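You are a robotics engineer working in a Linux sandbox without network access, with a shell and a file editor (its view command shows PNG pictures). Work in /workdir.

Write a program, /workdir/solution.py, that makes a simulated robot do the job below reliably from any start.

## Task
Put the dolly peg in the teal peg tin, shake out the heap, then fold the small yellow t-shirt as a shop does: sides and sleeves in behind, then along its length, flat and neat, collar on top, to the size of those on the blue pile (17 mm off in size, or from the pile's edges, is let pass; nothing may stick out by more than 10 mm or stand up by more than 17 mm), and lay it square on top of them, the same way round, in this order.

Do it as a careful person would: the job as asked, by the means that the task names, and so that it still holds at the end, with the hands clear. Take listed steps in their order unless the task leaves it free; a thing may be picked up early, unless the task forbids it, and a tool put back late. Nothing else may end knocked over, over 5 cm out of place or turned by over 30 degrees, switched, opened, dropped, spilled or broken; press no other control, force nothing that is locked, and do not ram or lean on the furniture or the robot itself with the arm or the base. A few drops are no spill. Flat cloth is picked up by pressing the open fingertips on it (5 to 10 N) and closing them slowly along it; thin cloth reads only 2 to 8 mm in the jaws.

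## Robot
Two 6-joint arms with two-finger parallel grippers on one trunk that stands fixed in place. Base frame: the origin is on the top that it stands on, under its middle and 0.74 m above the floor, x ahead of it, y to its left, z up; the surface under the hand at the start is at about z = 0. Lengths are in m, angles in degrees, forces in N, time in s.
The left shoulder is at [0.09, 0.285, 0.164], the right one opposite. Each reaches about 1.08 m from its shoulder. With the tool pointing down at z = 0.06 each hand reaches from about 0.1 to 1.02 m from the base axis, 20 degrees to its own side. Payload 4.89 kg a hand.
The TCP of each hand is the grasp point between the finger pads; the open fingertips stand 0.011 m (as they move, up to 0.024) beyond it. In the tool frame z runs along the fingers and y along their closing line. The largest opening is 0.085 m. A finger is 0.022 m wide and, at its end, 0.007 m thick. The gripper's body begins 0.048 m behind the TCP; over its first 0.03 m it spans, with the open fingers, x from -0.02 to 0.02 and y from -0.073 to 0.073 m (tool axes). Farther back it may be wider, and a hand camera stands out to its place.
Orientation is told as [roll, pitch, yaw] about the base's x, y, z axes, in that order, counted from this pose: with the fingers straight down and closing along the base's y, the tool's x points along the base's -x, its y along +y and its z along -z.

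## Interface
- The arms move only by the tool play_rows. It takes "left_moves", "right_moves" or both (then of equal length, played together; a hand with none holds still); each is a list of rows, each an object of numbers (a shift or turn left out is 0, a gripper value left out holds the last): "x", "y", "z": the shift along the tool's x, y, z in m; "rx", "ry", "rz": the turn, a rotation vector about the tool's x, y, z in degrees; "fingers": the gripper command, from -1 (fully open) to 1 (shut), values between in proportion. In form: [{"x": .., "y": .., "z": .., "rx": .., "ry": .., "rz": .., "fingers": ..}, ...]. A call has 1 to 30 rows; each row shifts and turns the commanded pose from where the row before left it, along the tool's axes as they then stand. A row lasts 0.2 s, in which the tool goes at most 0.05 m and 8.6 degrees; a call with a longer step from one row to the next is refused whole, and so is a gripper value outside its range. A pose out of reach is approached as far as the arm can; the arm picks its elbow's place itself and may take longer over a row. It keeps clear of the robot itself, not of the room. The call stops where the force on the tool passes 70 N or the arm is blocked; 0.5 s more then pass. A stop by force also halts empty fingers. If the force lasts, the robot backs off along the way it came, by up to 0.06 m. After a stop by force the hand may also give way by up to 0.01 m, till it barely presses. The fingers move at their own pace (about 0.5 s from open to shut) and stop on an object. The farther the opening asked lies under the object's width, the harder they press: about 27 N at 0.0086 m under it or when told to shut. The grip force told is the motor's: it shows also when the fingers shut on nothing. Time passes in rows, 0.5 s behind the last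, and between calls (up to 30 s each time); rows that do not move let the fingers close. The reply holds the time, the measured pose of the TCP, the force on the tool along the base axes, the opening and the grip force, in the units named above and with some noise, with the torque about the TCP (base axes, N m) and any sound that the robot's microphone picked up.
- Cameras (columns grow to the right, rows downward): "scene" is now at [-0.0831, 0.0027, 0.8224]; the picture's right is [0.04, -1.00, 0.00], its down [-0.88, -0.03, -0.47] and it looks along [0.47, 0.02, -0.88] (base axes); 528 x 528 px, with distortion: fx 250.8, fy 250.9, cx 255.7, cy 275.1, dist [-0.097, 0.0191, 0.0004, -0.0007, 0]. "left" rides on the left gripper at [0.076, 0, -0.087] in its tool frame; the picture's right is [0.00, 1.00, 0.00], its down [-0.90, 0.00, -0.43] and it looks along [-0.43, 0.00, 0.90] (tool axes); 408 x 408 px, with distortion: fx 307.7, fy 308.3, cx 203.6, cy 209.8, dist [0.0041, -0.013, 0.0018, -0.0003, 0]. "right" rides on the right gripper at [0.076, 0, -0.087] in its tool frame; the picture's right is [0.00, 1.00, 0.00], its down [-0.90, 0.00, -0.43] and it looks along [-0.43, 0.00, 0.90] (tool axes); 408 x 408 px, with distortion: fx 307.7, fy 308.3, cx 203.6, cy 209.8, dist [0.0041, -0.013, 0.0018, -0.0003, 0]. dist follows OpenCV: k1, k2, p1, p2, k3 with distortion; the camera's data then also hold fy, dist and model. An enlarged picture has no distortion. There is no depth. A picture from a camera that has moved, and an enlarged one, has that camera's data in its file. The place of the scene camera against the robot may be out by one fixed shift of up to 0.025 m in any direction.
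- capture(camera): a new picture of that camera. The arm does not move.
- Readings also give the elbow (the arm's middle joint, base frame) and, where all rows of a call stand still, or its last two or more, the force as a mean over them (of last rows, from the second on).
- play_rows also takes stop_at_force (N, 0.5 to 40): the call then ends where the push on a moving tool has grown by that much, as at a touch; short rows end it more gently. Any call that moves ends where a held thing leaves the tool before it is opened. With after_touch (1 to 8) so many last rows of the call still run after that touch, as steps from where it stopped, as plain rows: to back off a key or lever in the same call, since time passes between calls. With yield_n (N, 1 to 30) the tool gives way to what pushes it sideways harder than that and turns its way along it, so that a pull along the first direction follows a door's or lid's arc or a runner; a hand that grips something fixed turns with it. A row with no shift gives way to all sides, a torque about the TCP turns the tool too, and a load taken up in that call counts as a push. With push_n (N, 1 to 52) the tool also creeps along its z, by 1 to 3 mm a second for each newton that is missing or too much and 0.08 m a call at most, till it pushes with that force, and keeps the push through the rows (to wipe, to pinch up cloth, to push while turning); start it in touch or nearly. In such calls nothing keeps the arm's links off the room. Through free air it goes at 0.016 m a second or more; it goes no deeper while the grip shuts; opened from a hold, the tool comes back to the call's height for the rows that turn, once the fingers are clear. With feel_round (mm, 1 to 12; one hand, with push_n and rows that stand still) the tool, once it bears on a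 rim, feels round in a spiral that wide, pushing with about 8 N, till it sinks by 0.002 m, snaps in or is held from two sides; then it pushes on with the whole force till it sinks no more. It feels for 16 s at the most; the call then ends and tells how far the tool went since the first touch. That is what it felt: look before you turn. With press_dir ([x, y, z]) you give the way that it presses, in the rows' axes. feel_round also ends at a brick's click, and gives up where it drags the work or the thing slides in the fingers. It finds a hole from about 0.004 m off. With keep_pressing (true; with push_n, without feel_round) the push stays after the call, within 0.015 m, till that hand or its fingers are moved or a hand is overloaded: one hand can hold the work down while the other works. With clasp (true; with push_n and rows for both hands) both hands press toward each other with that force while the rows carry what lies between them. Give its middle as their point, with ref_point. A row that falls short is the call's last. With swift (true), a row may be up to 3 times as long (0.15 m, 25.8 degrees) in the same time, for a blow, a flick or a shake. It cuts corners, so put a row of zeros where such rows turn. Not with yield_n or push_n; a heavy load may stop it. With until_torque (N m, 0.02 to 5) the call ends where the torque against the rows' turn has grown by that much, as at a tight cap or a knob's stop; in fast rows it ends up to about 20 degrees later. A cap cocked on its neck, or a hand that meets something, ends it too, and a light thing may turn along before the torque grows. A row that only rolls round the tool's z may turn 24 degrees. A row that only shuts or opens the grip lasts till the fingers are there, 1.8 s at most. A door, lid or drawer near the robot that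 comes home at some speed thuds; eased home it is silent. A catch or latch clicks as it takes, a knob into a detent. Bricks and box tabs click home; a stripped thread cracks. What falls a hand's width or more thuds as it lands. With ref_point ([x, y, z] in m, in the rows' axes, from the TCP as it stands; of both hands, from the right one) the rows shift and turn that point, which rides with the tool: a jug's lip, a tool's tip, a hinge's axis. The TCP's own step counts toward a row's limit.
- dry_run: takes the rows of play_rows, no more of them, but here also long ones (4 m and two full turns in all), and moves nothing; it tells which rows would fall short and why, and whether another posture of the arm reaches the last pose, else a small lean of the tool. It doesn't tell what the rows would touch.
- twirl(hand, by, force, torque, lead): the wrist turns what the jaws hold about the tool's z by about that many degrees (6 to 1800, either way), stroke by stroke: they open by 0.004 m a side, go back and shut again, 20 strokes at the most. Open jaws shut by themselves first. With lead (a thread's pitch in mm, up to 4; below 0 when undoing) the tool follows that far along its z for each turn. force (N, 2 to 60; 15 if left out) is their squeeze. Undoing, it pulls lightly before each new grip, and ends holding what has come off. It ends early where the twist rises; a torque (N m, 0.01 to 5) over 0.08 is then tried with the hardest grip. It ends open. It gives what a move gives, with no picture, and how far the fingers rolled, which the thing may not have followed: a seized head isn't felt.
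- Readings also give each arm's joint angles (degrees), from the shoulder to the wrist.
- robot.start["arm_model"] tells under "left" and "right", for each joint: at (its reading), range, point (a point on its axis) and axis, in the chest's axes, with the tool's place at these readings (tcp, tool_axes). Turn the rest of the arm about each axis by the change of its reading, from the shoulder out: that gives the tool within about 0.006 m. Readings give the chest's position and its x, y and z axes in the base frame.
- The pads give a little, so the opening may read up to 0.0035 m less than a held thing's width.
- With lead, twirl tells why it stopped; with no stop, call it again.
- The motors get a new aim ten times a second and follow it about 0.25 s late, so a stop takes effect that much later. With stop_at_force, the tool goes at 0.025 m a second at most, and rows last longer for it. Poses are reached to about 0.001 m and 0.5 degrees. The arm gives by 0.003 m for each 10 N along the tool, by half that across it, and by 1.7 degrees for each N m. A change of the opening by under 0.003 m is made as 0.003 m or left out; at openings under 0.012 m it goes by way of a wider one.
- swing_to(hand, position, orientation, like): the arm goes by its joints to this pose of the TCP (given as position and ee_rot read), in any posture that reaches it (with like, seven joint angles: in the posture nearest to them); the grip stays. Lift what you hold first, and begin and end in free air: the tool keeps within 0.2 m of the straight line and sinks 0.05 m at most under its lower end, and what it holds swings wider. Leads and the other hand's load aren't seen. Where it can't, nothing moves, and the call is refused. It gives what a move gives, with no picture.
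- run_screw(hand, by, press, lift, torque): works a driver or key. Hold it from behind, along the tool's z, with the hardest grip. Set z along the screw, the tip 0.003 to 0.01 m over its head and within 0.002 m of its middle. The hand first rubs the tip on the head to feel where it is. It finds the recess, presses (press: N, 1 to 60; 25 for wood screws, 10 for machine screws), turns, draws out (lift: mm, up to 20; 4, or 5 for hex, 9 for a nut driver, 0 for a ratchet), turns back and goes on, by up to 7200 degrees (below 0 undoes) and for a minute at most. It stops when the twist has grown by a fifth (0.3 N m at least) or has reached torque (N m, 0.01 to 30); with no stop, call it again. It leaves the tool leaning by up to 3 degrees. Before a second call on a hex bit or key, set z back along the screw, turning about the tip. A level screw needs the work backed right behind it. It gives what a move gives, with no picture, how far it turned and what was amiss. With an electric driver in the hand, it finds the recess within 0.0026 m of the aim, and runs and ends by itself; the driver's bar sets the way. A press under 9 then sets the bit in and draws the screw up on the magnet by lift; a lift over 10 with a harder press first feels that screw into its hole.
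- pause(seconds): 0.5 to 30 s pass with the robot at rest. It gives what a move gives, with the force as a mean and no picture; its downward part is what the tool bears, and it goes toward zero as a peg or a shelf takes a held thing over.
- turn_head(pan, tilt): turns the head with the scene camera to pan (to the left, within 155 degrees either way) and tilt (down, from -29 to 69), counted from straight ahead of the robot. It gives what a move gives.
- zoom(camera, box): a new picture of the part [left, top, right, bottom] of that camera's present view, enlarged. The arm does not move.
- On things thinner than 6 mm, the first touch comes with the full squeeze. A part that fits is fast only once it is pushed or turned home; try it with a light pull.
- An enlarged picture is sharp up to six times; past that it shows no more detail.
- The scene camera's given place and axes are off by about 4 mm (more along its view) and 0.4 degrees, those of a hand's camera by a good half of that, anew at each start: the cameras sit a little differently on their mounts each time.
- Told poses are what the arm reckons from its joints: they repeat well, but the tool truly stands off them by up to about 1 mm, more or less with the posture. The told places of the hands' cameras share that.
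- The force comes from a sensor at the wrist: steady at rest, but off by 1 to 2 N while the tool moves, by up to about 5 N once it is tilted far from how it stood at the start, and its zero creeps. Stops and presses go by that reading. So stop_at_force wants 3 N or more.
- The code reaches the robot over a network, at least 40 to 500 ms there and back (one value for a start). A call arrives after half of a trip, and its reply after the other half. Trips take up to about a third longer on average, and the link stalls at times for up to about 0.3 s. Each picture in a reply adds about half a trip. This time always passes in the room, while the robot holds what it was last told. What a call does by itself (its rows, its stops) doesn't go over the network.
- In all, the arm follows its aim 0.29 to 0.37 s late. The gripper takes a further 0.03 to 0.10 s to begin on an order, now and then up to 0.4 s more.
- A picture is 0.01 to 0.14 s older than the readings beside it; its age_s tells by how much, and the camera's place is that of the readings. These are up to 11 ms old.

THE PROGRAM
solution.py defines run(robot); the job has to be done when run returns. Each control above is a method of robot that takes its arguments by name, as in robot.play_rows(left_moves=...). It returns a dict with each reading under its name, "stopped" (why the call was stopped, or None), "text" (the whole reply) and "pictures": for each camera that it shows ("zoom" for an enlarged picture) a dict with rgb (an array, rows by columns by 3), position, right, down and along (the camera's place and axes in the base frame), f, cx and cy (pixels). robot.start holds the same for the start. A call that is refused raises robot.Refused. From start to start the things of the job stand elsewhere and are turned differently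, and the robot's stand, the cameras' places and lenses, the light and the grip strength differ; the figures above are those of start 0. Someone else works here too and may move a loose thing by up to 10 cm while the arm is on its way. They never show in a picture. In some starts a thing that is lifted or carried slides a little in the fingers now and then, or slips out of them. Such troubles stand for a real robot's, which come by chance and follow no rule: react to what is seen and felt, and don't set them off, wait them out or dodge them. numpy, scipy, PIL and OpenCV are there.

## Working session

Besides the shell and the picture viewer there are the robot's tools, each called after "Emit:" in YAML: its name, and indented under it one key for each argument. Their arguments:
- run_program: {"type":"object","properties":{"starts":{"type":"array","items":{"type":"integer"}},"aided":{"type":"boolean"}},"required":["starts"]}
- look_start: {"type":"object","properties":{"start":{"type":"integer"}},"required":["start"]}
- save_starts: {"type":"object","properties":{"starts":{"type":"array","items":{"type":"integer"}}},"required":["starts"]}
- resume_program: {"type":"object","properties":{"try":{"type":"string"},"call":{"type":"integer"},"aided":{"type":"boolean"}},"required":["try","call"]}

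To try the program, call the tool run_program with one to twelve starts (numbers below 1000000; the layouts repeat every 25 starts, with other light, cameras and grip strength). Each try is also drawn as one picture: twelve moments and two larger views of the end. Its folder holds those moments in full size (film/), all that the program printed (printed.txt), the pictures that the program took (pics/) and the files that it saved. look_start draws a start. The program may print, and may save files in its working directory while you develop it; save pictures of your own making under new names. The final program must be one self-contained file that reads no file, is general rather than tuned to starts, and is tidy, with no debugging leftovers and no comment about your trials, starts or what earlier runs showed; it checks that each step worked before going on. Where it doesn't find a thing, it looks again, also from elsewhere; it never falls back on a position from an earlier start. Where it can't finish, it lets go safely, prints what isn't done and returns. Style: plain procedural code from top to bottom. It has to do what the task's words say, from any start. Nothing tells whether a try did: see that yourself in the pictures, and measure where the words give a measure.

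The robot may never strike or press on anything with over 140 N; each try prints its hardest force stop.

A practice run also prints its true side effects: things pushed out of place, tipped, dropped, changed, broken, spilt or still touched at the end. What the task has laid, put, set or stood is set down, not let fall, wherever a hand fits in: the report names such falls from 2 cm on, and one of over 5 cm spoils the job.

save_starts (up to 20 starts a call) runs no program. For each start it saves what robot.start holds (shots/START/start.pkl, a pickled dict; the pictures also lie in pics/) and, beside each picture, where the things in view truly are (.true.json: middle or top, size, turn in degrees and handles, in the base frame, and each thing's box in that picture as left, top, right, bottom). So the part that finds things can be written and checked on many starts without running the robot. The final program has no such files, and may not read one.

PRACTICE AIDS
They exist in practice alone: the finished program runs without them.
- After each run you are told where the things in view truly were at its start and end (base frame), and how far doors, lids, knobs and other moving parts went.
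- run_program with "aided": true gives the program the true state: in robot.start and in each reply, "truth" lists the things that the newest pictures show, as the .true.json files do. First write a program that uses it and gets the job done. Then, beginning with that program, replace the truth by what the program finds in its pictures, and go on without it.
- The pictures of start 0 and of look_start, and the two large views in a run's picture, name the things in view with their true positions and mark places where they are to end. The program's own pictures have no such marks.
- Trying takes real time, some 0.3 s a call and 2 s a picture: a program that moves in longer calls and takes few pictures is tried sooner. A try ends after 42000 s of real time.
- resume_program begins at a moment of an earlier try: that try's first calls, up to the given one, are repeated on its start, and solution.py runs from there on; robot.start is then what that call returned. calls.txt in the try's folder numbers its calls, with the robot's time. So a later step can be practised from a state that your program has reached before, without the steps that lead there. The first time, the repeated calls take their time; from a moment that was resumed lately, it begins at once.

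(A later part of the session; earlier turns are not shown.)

```bash
cd /workdir; cat p4_cloth.py p3_shirt.py dev.py e.py; cat mk.sh vm.py; ls runs | tail -20
```

```text
# ---------------------------------------------------------------- handling cloth

LENGTH = 0.428          # of the shirt, from the tips of the collar to the hem
HALF_BODY = 0.153
HALF_SHIRT = [(0.012, 0.012), (0.033, 0.008), (0.052, 0.0), (0.064, 0.013), (0.133, 0.045), (0.19, 0.08),
              (0.243, 0.12), (0.19, 0.195), (HALF_BODY, 0.183), (HALF_BODY, LENGTH)]
SHIRT = rim(mirrored(HALF_SHIRT))
FOLDED_WIDTH, FOLDED_LENGTH = 0.189, 0.229
PILE_TOP = 0.042


def holds(hand):
    return opening(hand) > 0.0012


def check_hold(*hands):
    if not all(holds(hand) for hand in hands):
        raise Trouble('the cloth is not in the fingers')


def pinch(robot, grips, others=None, thickness=0.002):
    """Presses the open fingertips on the cloth and closes them along it.

    A grip is a stance and a direction: the finger on that side stays on the stance's place and the other one
    comes to it, so that the cloth on that side is not pulled along."""
    goals, slides = dict(others or {}), {}
    for hand, (s, still) in grips.items():
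        line = tool_axes(s)[:2, 1]
        slides[hand] = 0.5 * s[6] * np.round(line @ still)
        goals[hand] = varied(s, s[:2] - slides[hand] * line, s[2] + thickness + 0.004)
    travel(robot, goals)
    rows = {}
    for hand, (s, _) in grips.items():
        miss = tool_axes(s).T @ np.r_[(goals[hand] - standing(hand))[:2], -0.005]
        slide = {'y': float(slides[hand] / 4)}
        rows[hand] = [dict(zip('xyz', miss.tolist())), {'z': 0.0}, {'z': 0.0}, {'z': 0.0}, slide]
        rows[hand] += [dict(slide, fingers=fingers(s[6] * part)) for part in (0.75, 0.5, 0.25)] + [{'fingers': 1.0}]
    play(robot, rows, push_n=6)
    for hand, (s, _) in grips.items():
        NOW['aim'][hand] = varied(s, width=0)
    check_hold(*grips)


def release(last, onward, width=0.03):
    """Opens, and strokes the end that was held out flat toward its edge."""
    opened = varied(last, width=width)
    stroked = varied(opened, opened[:2] + 0.045 * onward, lean=last[4:6] - onward * (onward @ last[4:6]))
    return [opened, stroked, varied(stroked, z=last[2] + 0.04)]


def corner_grip(hand, mask, tip):
    inward = inward_from(mask, tip)
    spot = tip + 0.018 * inward
    return stance(spot, 0, easy_yaw(hand, spot, bearing(inward)), 0.04), np.zeros(2)


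def survey(robot, others=None, middle=(0.47, 0.0)):
    """Picture of the work place from above, with the shirt's mask."""
    travel(robot, {'left': viewpoint(middle, 0.63, 18), **(others or {})})
    pic = picture(robot, 'left')
    view = top_view(pic)
    return pic, view, shirt_mask(view)


def hoist(robot, spot):
    """Takes the top of the heap, shakes it and trails it out over the free part of the table; gives where it ends."""
    for z in (0.072, 0.057, 0.042, 0.027):
        grip = stance(spot, z, 0, 0.04)
        travel(robot, {'left': grip}, 0.14)
        play(robot, {'left': [{'fingers': 1.0}]})
        NOW['aim']['left'][6] = 0
        if holds('left'):
            break
    check_hold('left')
    end = stance((0.52, -0.25), 0.012, 0, 0)
    move(robot, {'left': [stance(spot + [0.03, 0], 0.26, 0, 0), stance((0.5, 0.16), 0.39, 0, 0), end, varied(end, width=0.05)]})
    return end[:2]


def spread_by_corners(robot, mask, corner):
    """Hangs the shirt from a corner, takes the end that hangs lowest as well and lays it out between both hands."""
    pinch(robot, {'right': corner_grip('right', mask, corner)})
    start = standing('right')
    held = stance((0.51, -0.5), 0.05, 90, 0)
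    move(robot, {'right': [varied(start, z=0.22, xy=(start[:2] + [0.5, 0.03]) / 2), stance((0.5, 0.03), 0.53, 90, 0, (10, 10)), held]})
    check_hold('right')
    _, view, mask = survey(robot, {'right': held}, (0.5, -0.05))
    edge = outline(mask)
    grip = corner_grip('left', mask, edge[np.argmax(np.linalg.norm(edge - held[:2], axis=1))])
    keep('trail', view, [grip[0]])
    pinch(robot, {'left': grip}, {'right': held})

    def pair(x, z, span, width=0.0):
        return {hand: stance((x, -0.07 + SIDE[hand] * span / 2), z, -90 * SIDE[hand], width) for hand in HANDS}

    span = np.linalg.norm(standing('left')[:2] - held[:2]) - 0.02
    move(robot, {hand: [s] for hand, s in pair(0.66, 0.3, span).items()})
    move(robot, {hand: [s] for hand, s in pair(0.66, 0.3, 0.56).items()}, step=0.005, stop_at_force=3)
    check_hold(*HANDS)
    span = standing('left')[1] - standing('right')[1] - 0.012
    move(robot, {hand: [pair(0.69, 0.28, span)[hand], pair(0.41, 0.012, span)[hand], pair(0.41, 0.012, span, 0.05)[hand]] for hand in HANDS})


def lay_by_shoulders(robot, shoulders, target):
    """Lifts the shirt by its shoulders, shakes it and draws it out flat at the target pose.

    Shoulders: for each hand the place on the edge and the direction into the cloth."""
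    span = np.linalg.norm(shoulders['left'][0] - shoulders['right'][0])
    line = bearing(shoulders['left'][0] - shoulders['right'][0])
    across, down = frame_of(target)
    first = bearing(across) + (line - bearing(across) + 60) % 360 - 60
    middle = (shoulders['left'][0] + shoulders['right'][0]) / 2
    v = np.interp(VAR['ug'], *np.array(HALF_SHIRT[2:7]).T) + VAR['inset']
    end = on_table(target, (0, v))
    airy = np.array([0.47, -0.03])

    def pair(centre, z, line, lean=(0, 0)):
        return {hand: stance(centre + SIDE[hand] * span / 2 * heading(line), z, line + twist[hand], 0, lean) for hand in HANDS}

    twist = dict.fromkeys(HANDS, 0)
    route = [pair(middle, 0, first), pair(end, 0, bearing(across), 35 * down), pair(end + 0.4 * down, 0, bearing(across), 35 * down)]
    for hand in HANDS:
        rolls = np.array([s[hand][3] - arm_heading(hand, s[hand]) for s in route])
        twist[hand] = min(np.arange(-540, 541, 180) + (0 if VAR['across'] else 90), key=lambda t: np.abs(rolls + t).max())
    grips = {}
    for hand, (spot, inward) in shoulders.items():
        still = inward if VAR['across'] else -SIDE[hand] * heading(line)
        grips[hand] = varied(pair(middle, 0, first)[hand], spot + VAR['inset'] * inward, width=VAR['w']), still
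    span = np.linalg.norm(grips['left'][0][:2] - grips['right'][0][:2])
    pinch(robot, grips)
    middle = (grips['left'][0][:2] + grips['right'][0][:2]) / 2
    hang = LENGTH - v
    turning = np.linspace(first, bearing(across), 2 + int(abs(first - bearing(across)) // 35))
    route = [pair(middle, 0.05, first), pair((middle + airy) / 2, 0.3, first)]
    route += [pair(airy, hang + 0.05, angle) for angle in turning[1:]]
    move(robot, {hand: [s[hand] for s in route] for hand in HANDS})
    check_hold(*HANDS)
    snap(robot, 'hang')
    route = [pair(end + (hang + 0.04) * down, hang + 0.03, bearing(across), 35 * down),
             pair(end + 0.03 * down, 0.03, bearing(across), 35 * down), pair(end, 0.03, bearing(across), 35 * down),
             pair(end, 0.012, bearing(across), 35 * down)]
    move(robot, {hand: [s[hand] for s in route] + release(route[-1][hand], -down) for hand in HANDS})


def turn_over(start, end, inward, lean):
    """Carries a pinched edge over its fold in a low arc, and lets it go."""
    radius = np.linalg.norm(end[:2] - start[:2]) / 2
    way = []
    for t in np.linspace(0, 1, 7)[1:]:
        xy = start[:2] + (end[:2] - start[:2]) * (1 - np.cos(np.pi * t)) / 2
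        z = start[2] + (end[2] - start[2]) * t + VAR['arc'] * radius * np.sin(np.pi * t)
        way.append(varied(start, xy, z, width=0, lean=start[4:6] - lean * t * inward))
    return way + release(way[-1], inward)


def fold_side(robot, pose, side, line, spots):
    """Folds a side with its sleeve in along a line, given as u at the shirt's top and at its hem."""
    across, down = frame_of(pose)
    grips, ends = {}, {}
    for hand, (u, v) in spots.items():
        spot = on_table(pose, (u, v))
        yaw = easy_yaw(hand, spot, bearing(across))
        if VAR['side_across']:
            yaw = bearing(down) + (0 if hand == 'left' else 180)
        grips[hand] = stance(spot, 0, yaw, VAR['w']), -side * across if VAR['side_across'] else -down
        ends[hand] = on_table(pose, (2 * np.interp(v, (0, LENGTH), line) - u + side * 0.003, v))
    pinch(robot, grips)
    ways = {hand: turn_over(grips[hand][0], stance(ends[hand], 0.012, 0, 0), -side * across, 30) for hand in HANDS}
    move(robot, {hand: way[:6] for hand, way in ways.items()}, step=0.03)
    snap(robot, 'side')
    move(robot, {hand: way[6:] for hand, way in ways.items()}, step=0.03)


def end_grips(robot, pose, u, v, width, still, tilt=0.0):
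    """Grips side by side at an end of the folded strip, with the wrists leaning apart as far as they must."""
    across, down = frame_of(pose)
    for leans in ((12, 12), (15, 25), (25, 30)):
        grips = {}
        for hand, lean in zip(HANDS, leans):
            s = stance(on_table(pose, (SIDE[hand] * u, v)), 0.011 * np.sin(np.radians(lean)),
                       bearing(-SIDE[hand] * across), width, -SIDE[hand] * lean * across + tilt * still)
            grips[hand] = s, still
        if abs(wrist_roll('left', grips['left'][0])) > 168:
            grips['left'][0][3] += 180
        if in_reach(robot, {hand: over(hand, grips[hand][0]) for hand in HANDS}):
            return grips
    raise Trouble('the hands cannot get at the end of the folded shirt')


def fold_hem_up(robot, pose, hem):
    across, down = frame_of(pose)
    inset = VAR['hem_w'] + 0.004
    grips = end_grips(robot, pose, 0.07, hem - inset, VAR['hem_w'], -down)
    pinch(robot, grips, thickness=0.005)
    end = 2 * FOLDED_LENGTH - (hem - inset) + 0.006
    ways = {hand: turn_over(grips[hand][0], stance(on_table(pose, (SIDE[hand] * 0.07, end)), 0.02, 0, 0), -down, 30) for hand in HANDS}
    move(robot, {hand: way[:6] for hand, way in ways.items()}, step=0.04)
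    snap(robot, 'hem')
    move(robot, {hand: way[6:] for hand, way in ways.items()}, step=0.03)


def lay_on_pile(robot, pose, pile):
    """Lifts the folded shirt by its open end and lays it on the pile, which turns its front up."""
    u, v = 0.073, VAR['top_v']
    grips = end_grips(robot, pose, u, v, v - 0.01, frame_of(pose)[1], 6)
    pinch(robot, grips, thickness=0.008)
    hang = FOLDED_LENGTH - v
    across, down = frame_of(pile)

    def pair(centre, z, line, pitch, splay):
        along = heading(line)
        return {hand: stance(centre + SIDE[hand] * u * along, z, line + grips[hand][0][3] - first, 0,
                             pitch * heading(line + 90) - splay[hand] * along) for hand in HANDS}

    first, last = bearing(frame_of(pose)[0]), bearing(-across)
    splay = {hand: -grips[hand][0][4:6] @ heading(first) for hand in HANDS}
    middle = on_table(pose, (0, v))
    high = PILE_TOP + hang + 0.03
    route = [pair(on_table(pose, (0, v + 0.03)), 0.09, first, 0, splay), pair(on_table(pose, (0, v + 0.14)), high, first, 0, splay)]
    route += [pair(np.array([0.42, -0.06]), high, (first + last) / 2, 10, splay), pair(on_table(pile, (0, 0)), high, last, 30, {'left': 14, 'right': 0})]
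    move(robot, {hand: [s[hand] for s in route] for hand in HANDS})
    check_hold(*HANDS)
    snap(robot, 'carry')
    need = np.clip((-0.225 - on_table(pile, (u, FOLDED_LENGTH))[1]) / WRIST, 0, 0.5)
    inward = {'left': max(14, np.degrees(need) + 4), 'right': np.degrees(need)}
    route = [pair(on_table(pile, (0, FOLDED_LENGTH - 0.015)), high - 0.012, last, 45, inward),
             pair(on_table(pile, (0, FOLDED_LENGTH - 0.02)), high - 0.035, last, 45, inward)]
    move(robot, {hand: [s[hand] for s in route] for hand in HANDS}, step=0.03)
    snap(robot, 'touch')
    route = [pair(on_table(pile, (0, v + 0.015)), PILE_TOP + 0.035, last, 40, {'left': 12, 'right': 0}),
             pair(on_table(pile, (0, v)), PILE_TOP + 0.016, last, 40, {'left': 12, 'right': 0})]
    move(robot, {hand: [s[hand] for s in route] for hand in HANDS}, step=0.03)
    snap(robot, 'laid')
    move(robot, {hand: [varied(route[-1][hand], width=0.03), varied(route[-1][hand], route[-1][hand][:2] - 0.05 * down, width=0.03),
                        varied(route[-1][hand], route[-1][hand][:2] - 0.07 * down, PILE_TOP + 0.08, width=0.03)] for hand in HANDS}, step=0.03)


def free_room(view, mask):
    """Distance from each place to the nearest thing or edge of the table."""
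    bg, gr, light = ratios(view)
    bare = (np.abs(bg - 1) < 0.15) & (np.abs(gr - 1) < 0.1) & (light > 0.45)
    return CELL * ndimage.distance_transform_edt(ndimage.binary_closing(bare | grown(mask, 6), iterations=2))


def work_place(room):
    """Pose with most room for the open shirt, among those in which both hands get at all its folds."""
    poses = [np.array([x, y, angle]) for x in np.arange(0.3, 0.47, 0.01) for y in np.arange(0.12, 0.27, 0.01) for angle in range(106, 127, 4)]
    return max(poses, key=lambda pose: min(value_at(room, on_table(pose, SHIRT[0][::5])).min(), 0.03) + 0.0002 * pose[2] - 0.01 * pose[1])


def shirt_pose(mask):
    u, v = np.abs(SHIRT[0]).T
    worth = np.where(v < 0.21, np.where((u < 0.075) & (v < 0.1), 2.0, 1.0), 0.45)
    pose, good = find_pose(SHIRT, rim(outline(mask)), worth)
    return pose, good, good @ worth / worth.sum()


def edges_of(pose, mask, levels):
    """Least and greatest u of the cloth at each level v."""
    u, v = on_shirt(pose, outline(mask)).T
    return np.array([(u[near].min(), u[near].max()) if near.any() else (np.nan, np.nan) for near in (np.abs(v - level) < 0.006 for level in levels)])


import time, traceback
LOG = open("log.txt", "w")
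VAR = {}
def say(*a):
    print(*a, file=LOG, flush=True)
def start_id(robot):
    T = {0: (0.5716, 0.3984), 1: (0.6022, 0.3664), 2: (0.5525, 0.3899), 3: (0.5689, 0.2973), 4: (0.5522, 0.4323), 5: (0.4442, 0.4156), 6: (0.453, 0.4144), 7: (0.4917, 0.3953), 8: (0.623, 0.4898), 9: (0.5048, 0.3463), 10: (0.4682, 0.3079), 11: (0.4797, 0.2914)}
    p = robot.start['left_position']
    return min(T, key=lambda k: abs(T[k][0] - p[0]) + abs(T[k][1] - p[1]))
def truth(word):
    return [t for t in NOW['reply'].get('truth', []) if word in t['name']]
def tr():
    for t in truth('yellow'):
        say('   TRUTH', {k: v for k, v in t.items() if k not in ('name', 'box')})
def trace(r, hands):
    say('  t=%.1f' % r['time_s'], *['%s %s %s w=%.4f F=%s' % (h[0], r[h + '_position'], [round(a) for a in r[h + '_ee_rot']], r[h + '_grip_width'], r[h + '_ft_force']) for h in hands], (r['stopped'] or '')[:200],
        *[l[:300] for l in r['text'].split('\n') if not l.startswith(('time_s', 'left_', 'right_', 'chest', 'head pan', 'left joints', 'right joints', 'stopped'))])
COUNT = [0]
def keep(name, img, marks=(), pose=None, good=None):
    im = np.ascontiguousarray(img[..., ::-1])
    for p in marks:
        cv2.circle(im, tuple(int(v) for v in to_cell(p[:2])[::-1]), 4, (0, 0, 255), 1)
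    COUNT[0] += 1
    say('KEEP', COUNT[0], name)
    if pose is not None:
        for p, g in list(zip(on_table(pose, SHIRT[0]), np.ones(len(SHIRT[0])) if good is None else good))[::3]:
            i, j = np.clip(np.round(to_cell(p)).astype(int), 0, 678); im[i, j] = (0, int(200 * g), int(255 * (1 - g)))
    cv2.imwrite('v%02d_%s.png' % (COUNT[0], name), im[::-1, ::-1])
def snap(robot, name):
    a, b = standing('left'), standing('right')
    p = (a[:3] + b[:3]) / 2 - [0, 0, 0.1 if a[2] > 0.2 else 0]
    z = close_up(robot, 'scene', robot.start['pictures']['scene'], p, 0.6 if name == 'hang' else 0.45)
    COUNT[0] += 1
    cv2.imwrite('s%02d_%s.png' % (COUNT[0], name), z['rgb'][..., ::-1])


def face_up(pose):
    own = np.array(truth('yellow')[0]['own_corners'])[:, :2]
    return (own[2] - own[3]) @ frame_of(pose)[0] > 0

def zoomed(robot, pic, xy, size, name):
    z = close_up(robot, 'left', pic, np.r_[xy, 0.0], size)
    COUNT[0] += 1
    cv2.imwrite('z%02d_%s.png' % (COUNT[0], name), z['rgb'][..., ::-1])
    return z

def let_go(robot):
    move(robot, {h: [varied(standing(h), z=min(standing(h)[2], 0.15)), varied(standing(h), z=min(standing(h)[2], 0.15), width=0.06)] for h in HANDS})

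def report(pose, mask, name):
    e = edges_of(pose, mask, np.arange(0.04, 0.42, 0.04))
    uv = on_shirt(pose, outline(mask))
    say('PROFILE', name, np.round(pose, 3), 'lo', np.round(e[:, 0] * 1000), 'hi', np.round(e[:, 1] * 1000), 'v', np.round(uv[:, 1].min() * 1000), np.round(uv[:, 1].max() * 1000))

def job(robot, k):
    c = np.array(truth('yellow')[0]['centre'][:2])
    travel(robot, {'right': viewpoint((0.22, -0.21), 0.45)}, 0.14)
    keep('pile', top_view(picture(robot, 'right'), PILE_TOP))
    t = max(truth('blue'), key=lambda t: t['centre'][2])
    pile = np.r_[np.array(t['centre'][:2]) + FOLDED_LENGTH / 2 * heading(t['yaw'] + 90), t['yaw'] + 90]
    say('pile', pile)
    away = [hoist(robot, c)]
    target, lays, spreads = None, 0, 0
    while True:
        pic, view, mask = survey(robot)
        if target is None:
            target = work_place(free_room(view, mask)); say('target', target)
        pose, good, score = shirt_pose(mask)
        say('FIT', np.round(pose, 3), 'score %.2f good %.2f area %.4f' % (score, good.mean(), area(mask)), 'up', face_up(pose))
        keep('fit', view, pose=pose, good=good)
        if area(mask) > 0.065:
            zoomed(robot, pic, on_table(pose, (0, 0.04)), 0.2, 'neck')
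        if (area(mask) > 0.131 and good.mean() > 0.65 or lays >= 3 and area(mask) > 0.118 and good.mean() > 0.5) and not face_up(pose) and abs(wrapped(pose[2] - target[2])) < 15:
            break
        edge, normals = rim(outline(mask))
        spots = {}
        for s in (1, -1):
            want = on_table(pose, (s * VAR['ug'], np.interp(VAR['ug'], *np.array(HALF_SHIRT[2:7]).T)))
            gaps = np.linalg.norm(edge - want, axis=1) + 0.02 * (1 + normals @ frame_of(pose)[1])
            if gaps.min() < 0.06:
                spots[s] = edge[np.argmin(gaps)], unit(frame_of(pose)[1] + inward_from(mask, edge[np.argmin(gaps)]))
        try:
            if area(mask) > 0.065 and score > 0.3 and len(spots) == 2 and np.linalg.norm(spots[1][0] - spots[-1][0]) > 0.2:
                if lays >= 3:
                    return
                lays += 1
                middle = (spots[1][0] + spots[-1][0]) / 2
                radial = unit(unit(middle - [0.06, 0.42]) + unit(middle - [0.06, -0.42]))
                s = -1 if face_up(pose) else 1
                line = unit(spots[s][0] - spots[-s][0])
                if radial[0] * line[1] - radial[1] * line[0] < -0.25:
                    s = -s
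                say('== shoulders', s)
                lay_by_shoulders(robot, {'left': spots[s], 'right': spots[-s]}, target)
            else:
                if spreads >= 3:
                    return
                spreads += 1
                hull = cv2.convexHull(edge.astype(np.float32))[:, 0].astype(float)
                corner = hull[np.argmax(np.min([np.linalg.norm(hull - p, axis=1) for p in away], 0))]
                say('== spread', corner)
                spread_by_corners(robot, mask, corner)
                away = [standing(h)[:2] for h in HANDS]
        except Trouble as e:
            say('TROUBLE', e)
            away = [standing(h)[:2] for h in HANDS]
            let_go(robot)
    U = FOLDED_WIDTH / 2
    line = (-U, -U)
    report(pose, mask, 'flat')
    for side in (-1, 1):
        uv = on_shirt(pose, to_xy(np.argwhere(mask))) * [side, 1]
        out = uv[(uv[:, 0] > 0.16) & (uv[:, 1] < 0.26)]
        sleeve = out.mean(0) if len(out) > 400 else np.array([0.125, 0.11])
        corner = uv[np.argmax(uv.sum(1))]
        if VAR['side_across']:
            spots = {'left': sleeve + [0.007, 0], 'right': corner - [0.032, 0.016]}
        else:
            spots = {'left': sleeve + [0.012, -0.02], 'right': corner - [0.014, 0.04]}
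        say('== side', side, spots, line)
        fold_side(robot, pose, side, line, {h: p * [side, 1] for h, p in spots.items()})
        pic, view, mask = survey(robot)
        u, v = SHIRT[0].T
        part = (u > -0.08) & ((u < 0.08) | (side < 0))
        pose, _ = settle_pose((SHIRT[0][part], SHIRT[1][part]), rim(outline(mask)), pose)
        keep('side', view, pose=pose)
        zoomed(robot, pic, on_table(pose, (0, 0.21)), 0.52, 'side')
        report(pose, mask, 'side')
        levels = np.arange(0.06, 0.41, 0.02)
        e = edges_of(pose, mask, levels)
        fits = [np.polyval(np.polyfit(levels, e[:, j], 1), (0, LENGTH)) for j in (0, 1)]
        line = np.clip(fits[0] + FOLDED_WIDTH, U - 0.008, U + 0.008)
    mid = (fits[0] + fits[1]) / 2
    pose = np.r_[on_table(pose, (mid[0], 0)), pose[2] + np.degrees((mid[1] - mid[0]) / LENGTH)]
    uv = on_shirt(pose, outline(mask))
    hem = np.median(uv[(np.abs(uv[:, 0]) < 0.08) & (uv[:, 1] > 0.3), 1])
    say('== hem', pose, hem)
    fold_hem_up(robot, pose, hem)
    pic, view, mask = survey(robot)
    part = (np.abs(u) < 0.08) & (v < 0.1)
    keep('hem', view, pose=pose)
    zoomed(robot, pic, on_table(pose, (0, 0.12)), 0.34, 'hem')
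    report(pose, mask, 'hem')
    say('== pile')
    lay_on_pile(robot, pose, pile)
    travel(robot, {'right': viewpoint(on_table(pile, (0, 0.115)), 0.45)}, 0.14)
    pic = picture(robot, 'right')
    keep('end', top_view(pic, 0.055))
    report(pile, shirt_mask(top_view(pic, 0.055)), 'end')
    z = close_up(robot, 'right', pic, np.r_[on_table(pile, (0, 0.115)), 0.05], 0.32)
    cv2.imwrite('z99_end.png', z['rgb'][..., ::-1])

def run(robot):
    heard(robot.start)
    k = start_id(robot); say('id', k, time.time())
    VAR.update(ug=(0.118, 0.14, 0.165)[k % 3], across=(k // 3) % 2, inset=(0.016, 0.03)[(k // 3) % 2], w=0.03, arc=0.7, side_across=k % 2, hem_w=(0.026, 0.036)[(k // 2) % 2], top_v=(0.052, 0.062)[k // 6])
    say(VAR)
    try:
        job(robot, k)
    except (Trouble, robot.Refused) as e:
        say('FAILED', e); print('FAILED', str(e)[:100])
    except Exception:
        say(traceback.format_exc()); print('CRASH')
    say(time.time())
#!/bin/bash
cat p1_motion.py p2_sight.py p4_cloth.py p3_shirt.py dev.py "${@:-e.py}" > solution.py; python3 -m py_compile solution.py; date
import sys,glob,cv2,numpy as np
# vm.py run regex scale [starts]   one row per start of the kept pictures whose name matches
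import re
run,pat,sc=sys.argv[1],sys.argv[2],float(sys.argv[3])
num=lambda d:int(d.split('start')[-1].split('_')[0])
ds=sorted(glob.glob(f'runs/{run}_*'),key=num)
if len(sys.argv)>4: ds=[d for d in ds if str(num(d)) in sys.argv[4:]]
rows=[]
for d in ds:
    ims=[]
    for f in sorted(glob.glob(f'{d}/[vsz][0-9]*.png'),key=lambda f:int(re.findall(r'\d+',f.split('/')[-1])[0])):
        if not re.search(pat,f.split('/')[-1]): continue
        im=cv2.imread(f)
        if im.shape[:2]==(680,950): im=im[95:495,255:715] if 'end' not in f and 'pile' not in f else im[330:580,470:720]
        s=sc*400/im.shape[0]
        im=cv2.resize(im,None,fx=s,fy=s,interpolation=cv2.INTER_AREA if s<1 else cv2.INTER_CUBIC)[:int(sc*400)]
        cv2.putText(im,str(num(d))+' '+f.split('/')[-1][1:-4],(3,12),0,0.45,(0,0,255),1); ims.append(im)
    if ims: rows.append(ims)
lines=[[]]
for ims in rows:
    if lines[-1] and sum(i.shape[1] for i in lines[-1]+ims)>1990: lines.append([])
    for im in ims:
        if sum(i.shape[1] for i in lines[-1])+im.shape[1]>1990: lines.append([])
        lines[-1].append(im)
lines=[np.hstack(l) for l in lines if l]; W=max(l.shape[1] for l in lines)
out=np.vstack([np.pad(l,((0,0),(0,W-l.shape[1]),(0,0))) for l in lines]); cv2.imwrite('tmp/a.png',out); print(out.shape)
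011_start2
012_start3
013_start0
013_start1
013_start10
013_start2
013_start3
013_start5
014_start0
014_start1
014_start10
014_start11
014_start2
014_start3
014_start4
014_start5
014_start6
014_start7
014_start8
014_start9
```

```bash
cd /workdir; python3 vm.py 014 'hang' 0.8 ; cp tmp/a.png tmp/b.png; python3 vm.py 014 'fit' 0.7 0 1 2 9
```

```text
(1920, 1920, 3)
(1120, 1932, 3)
```

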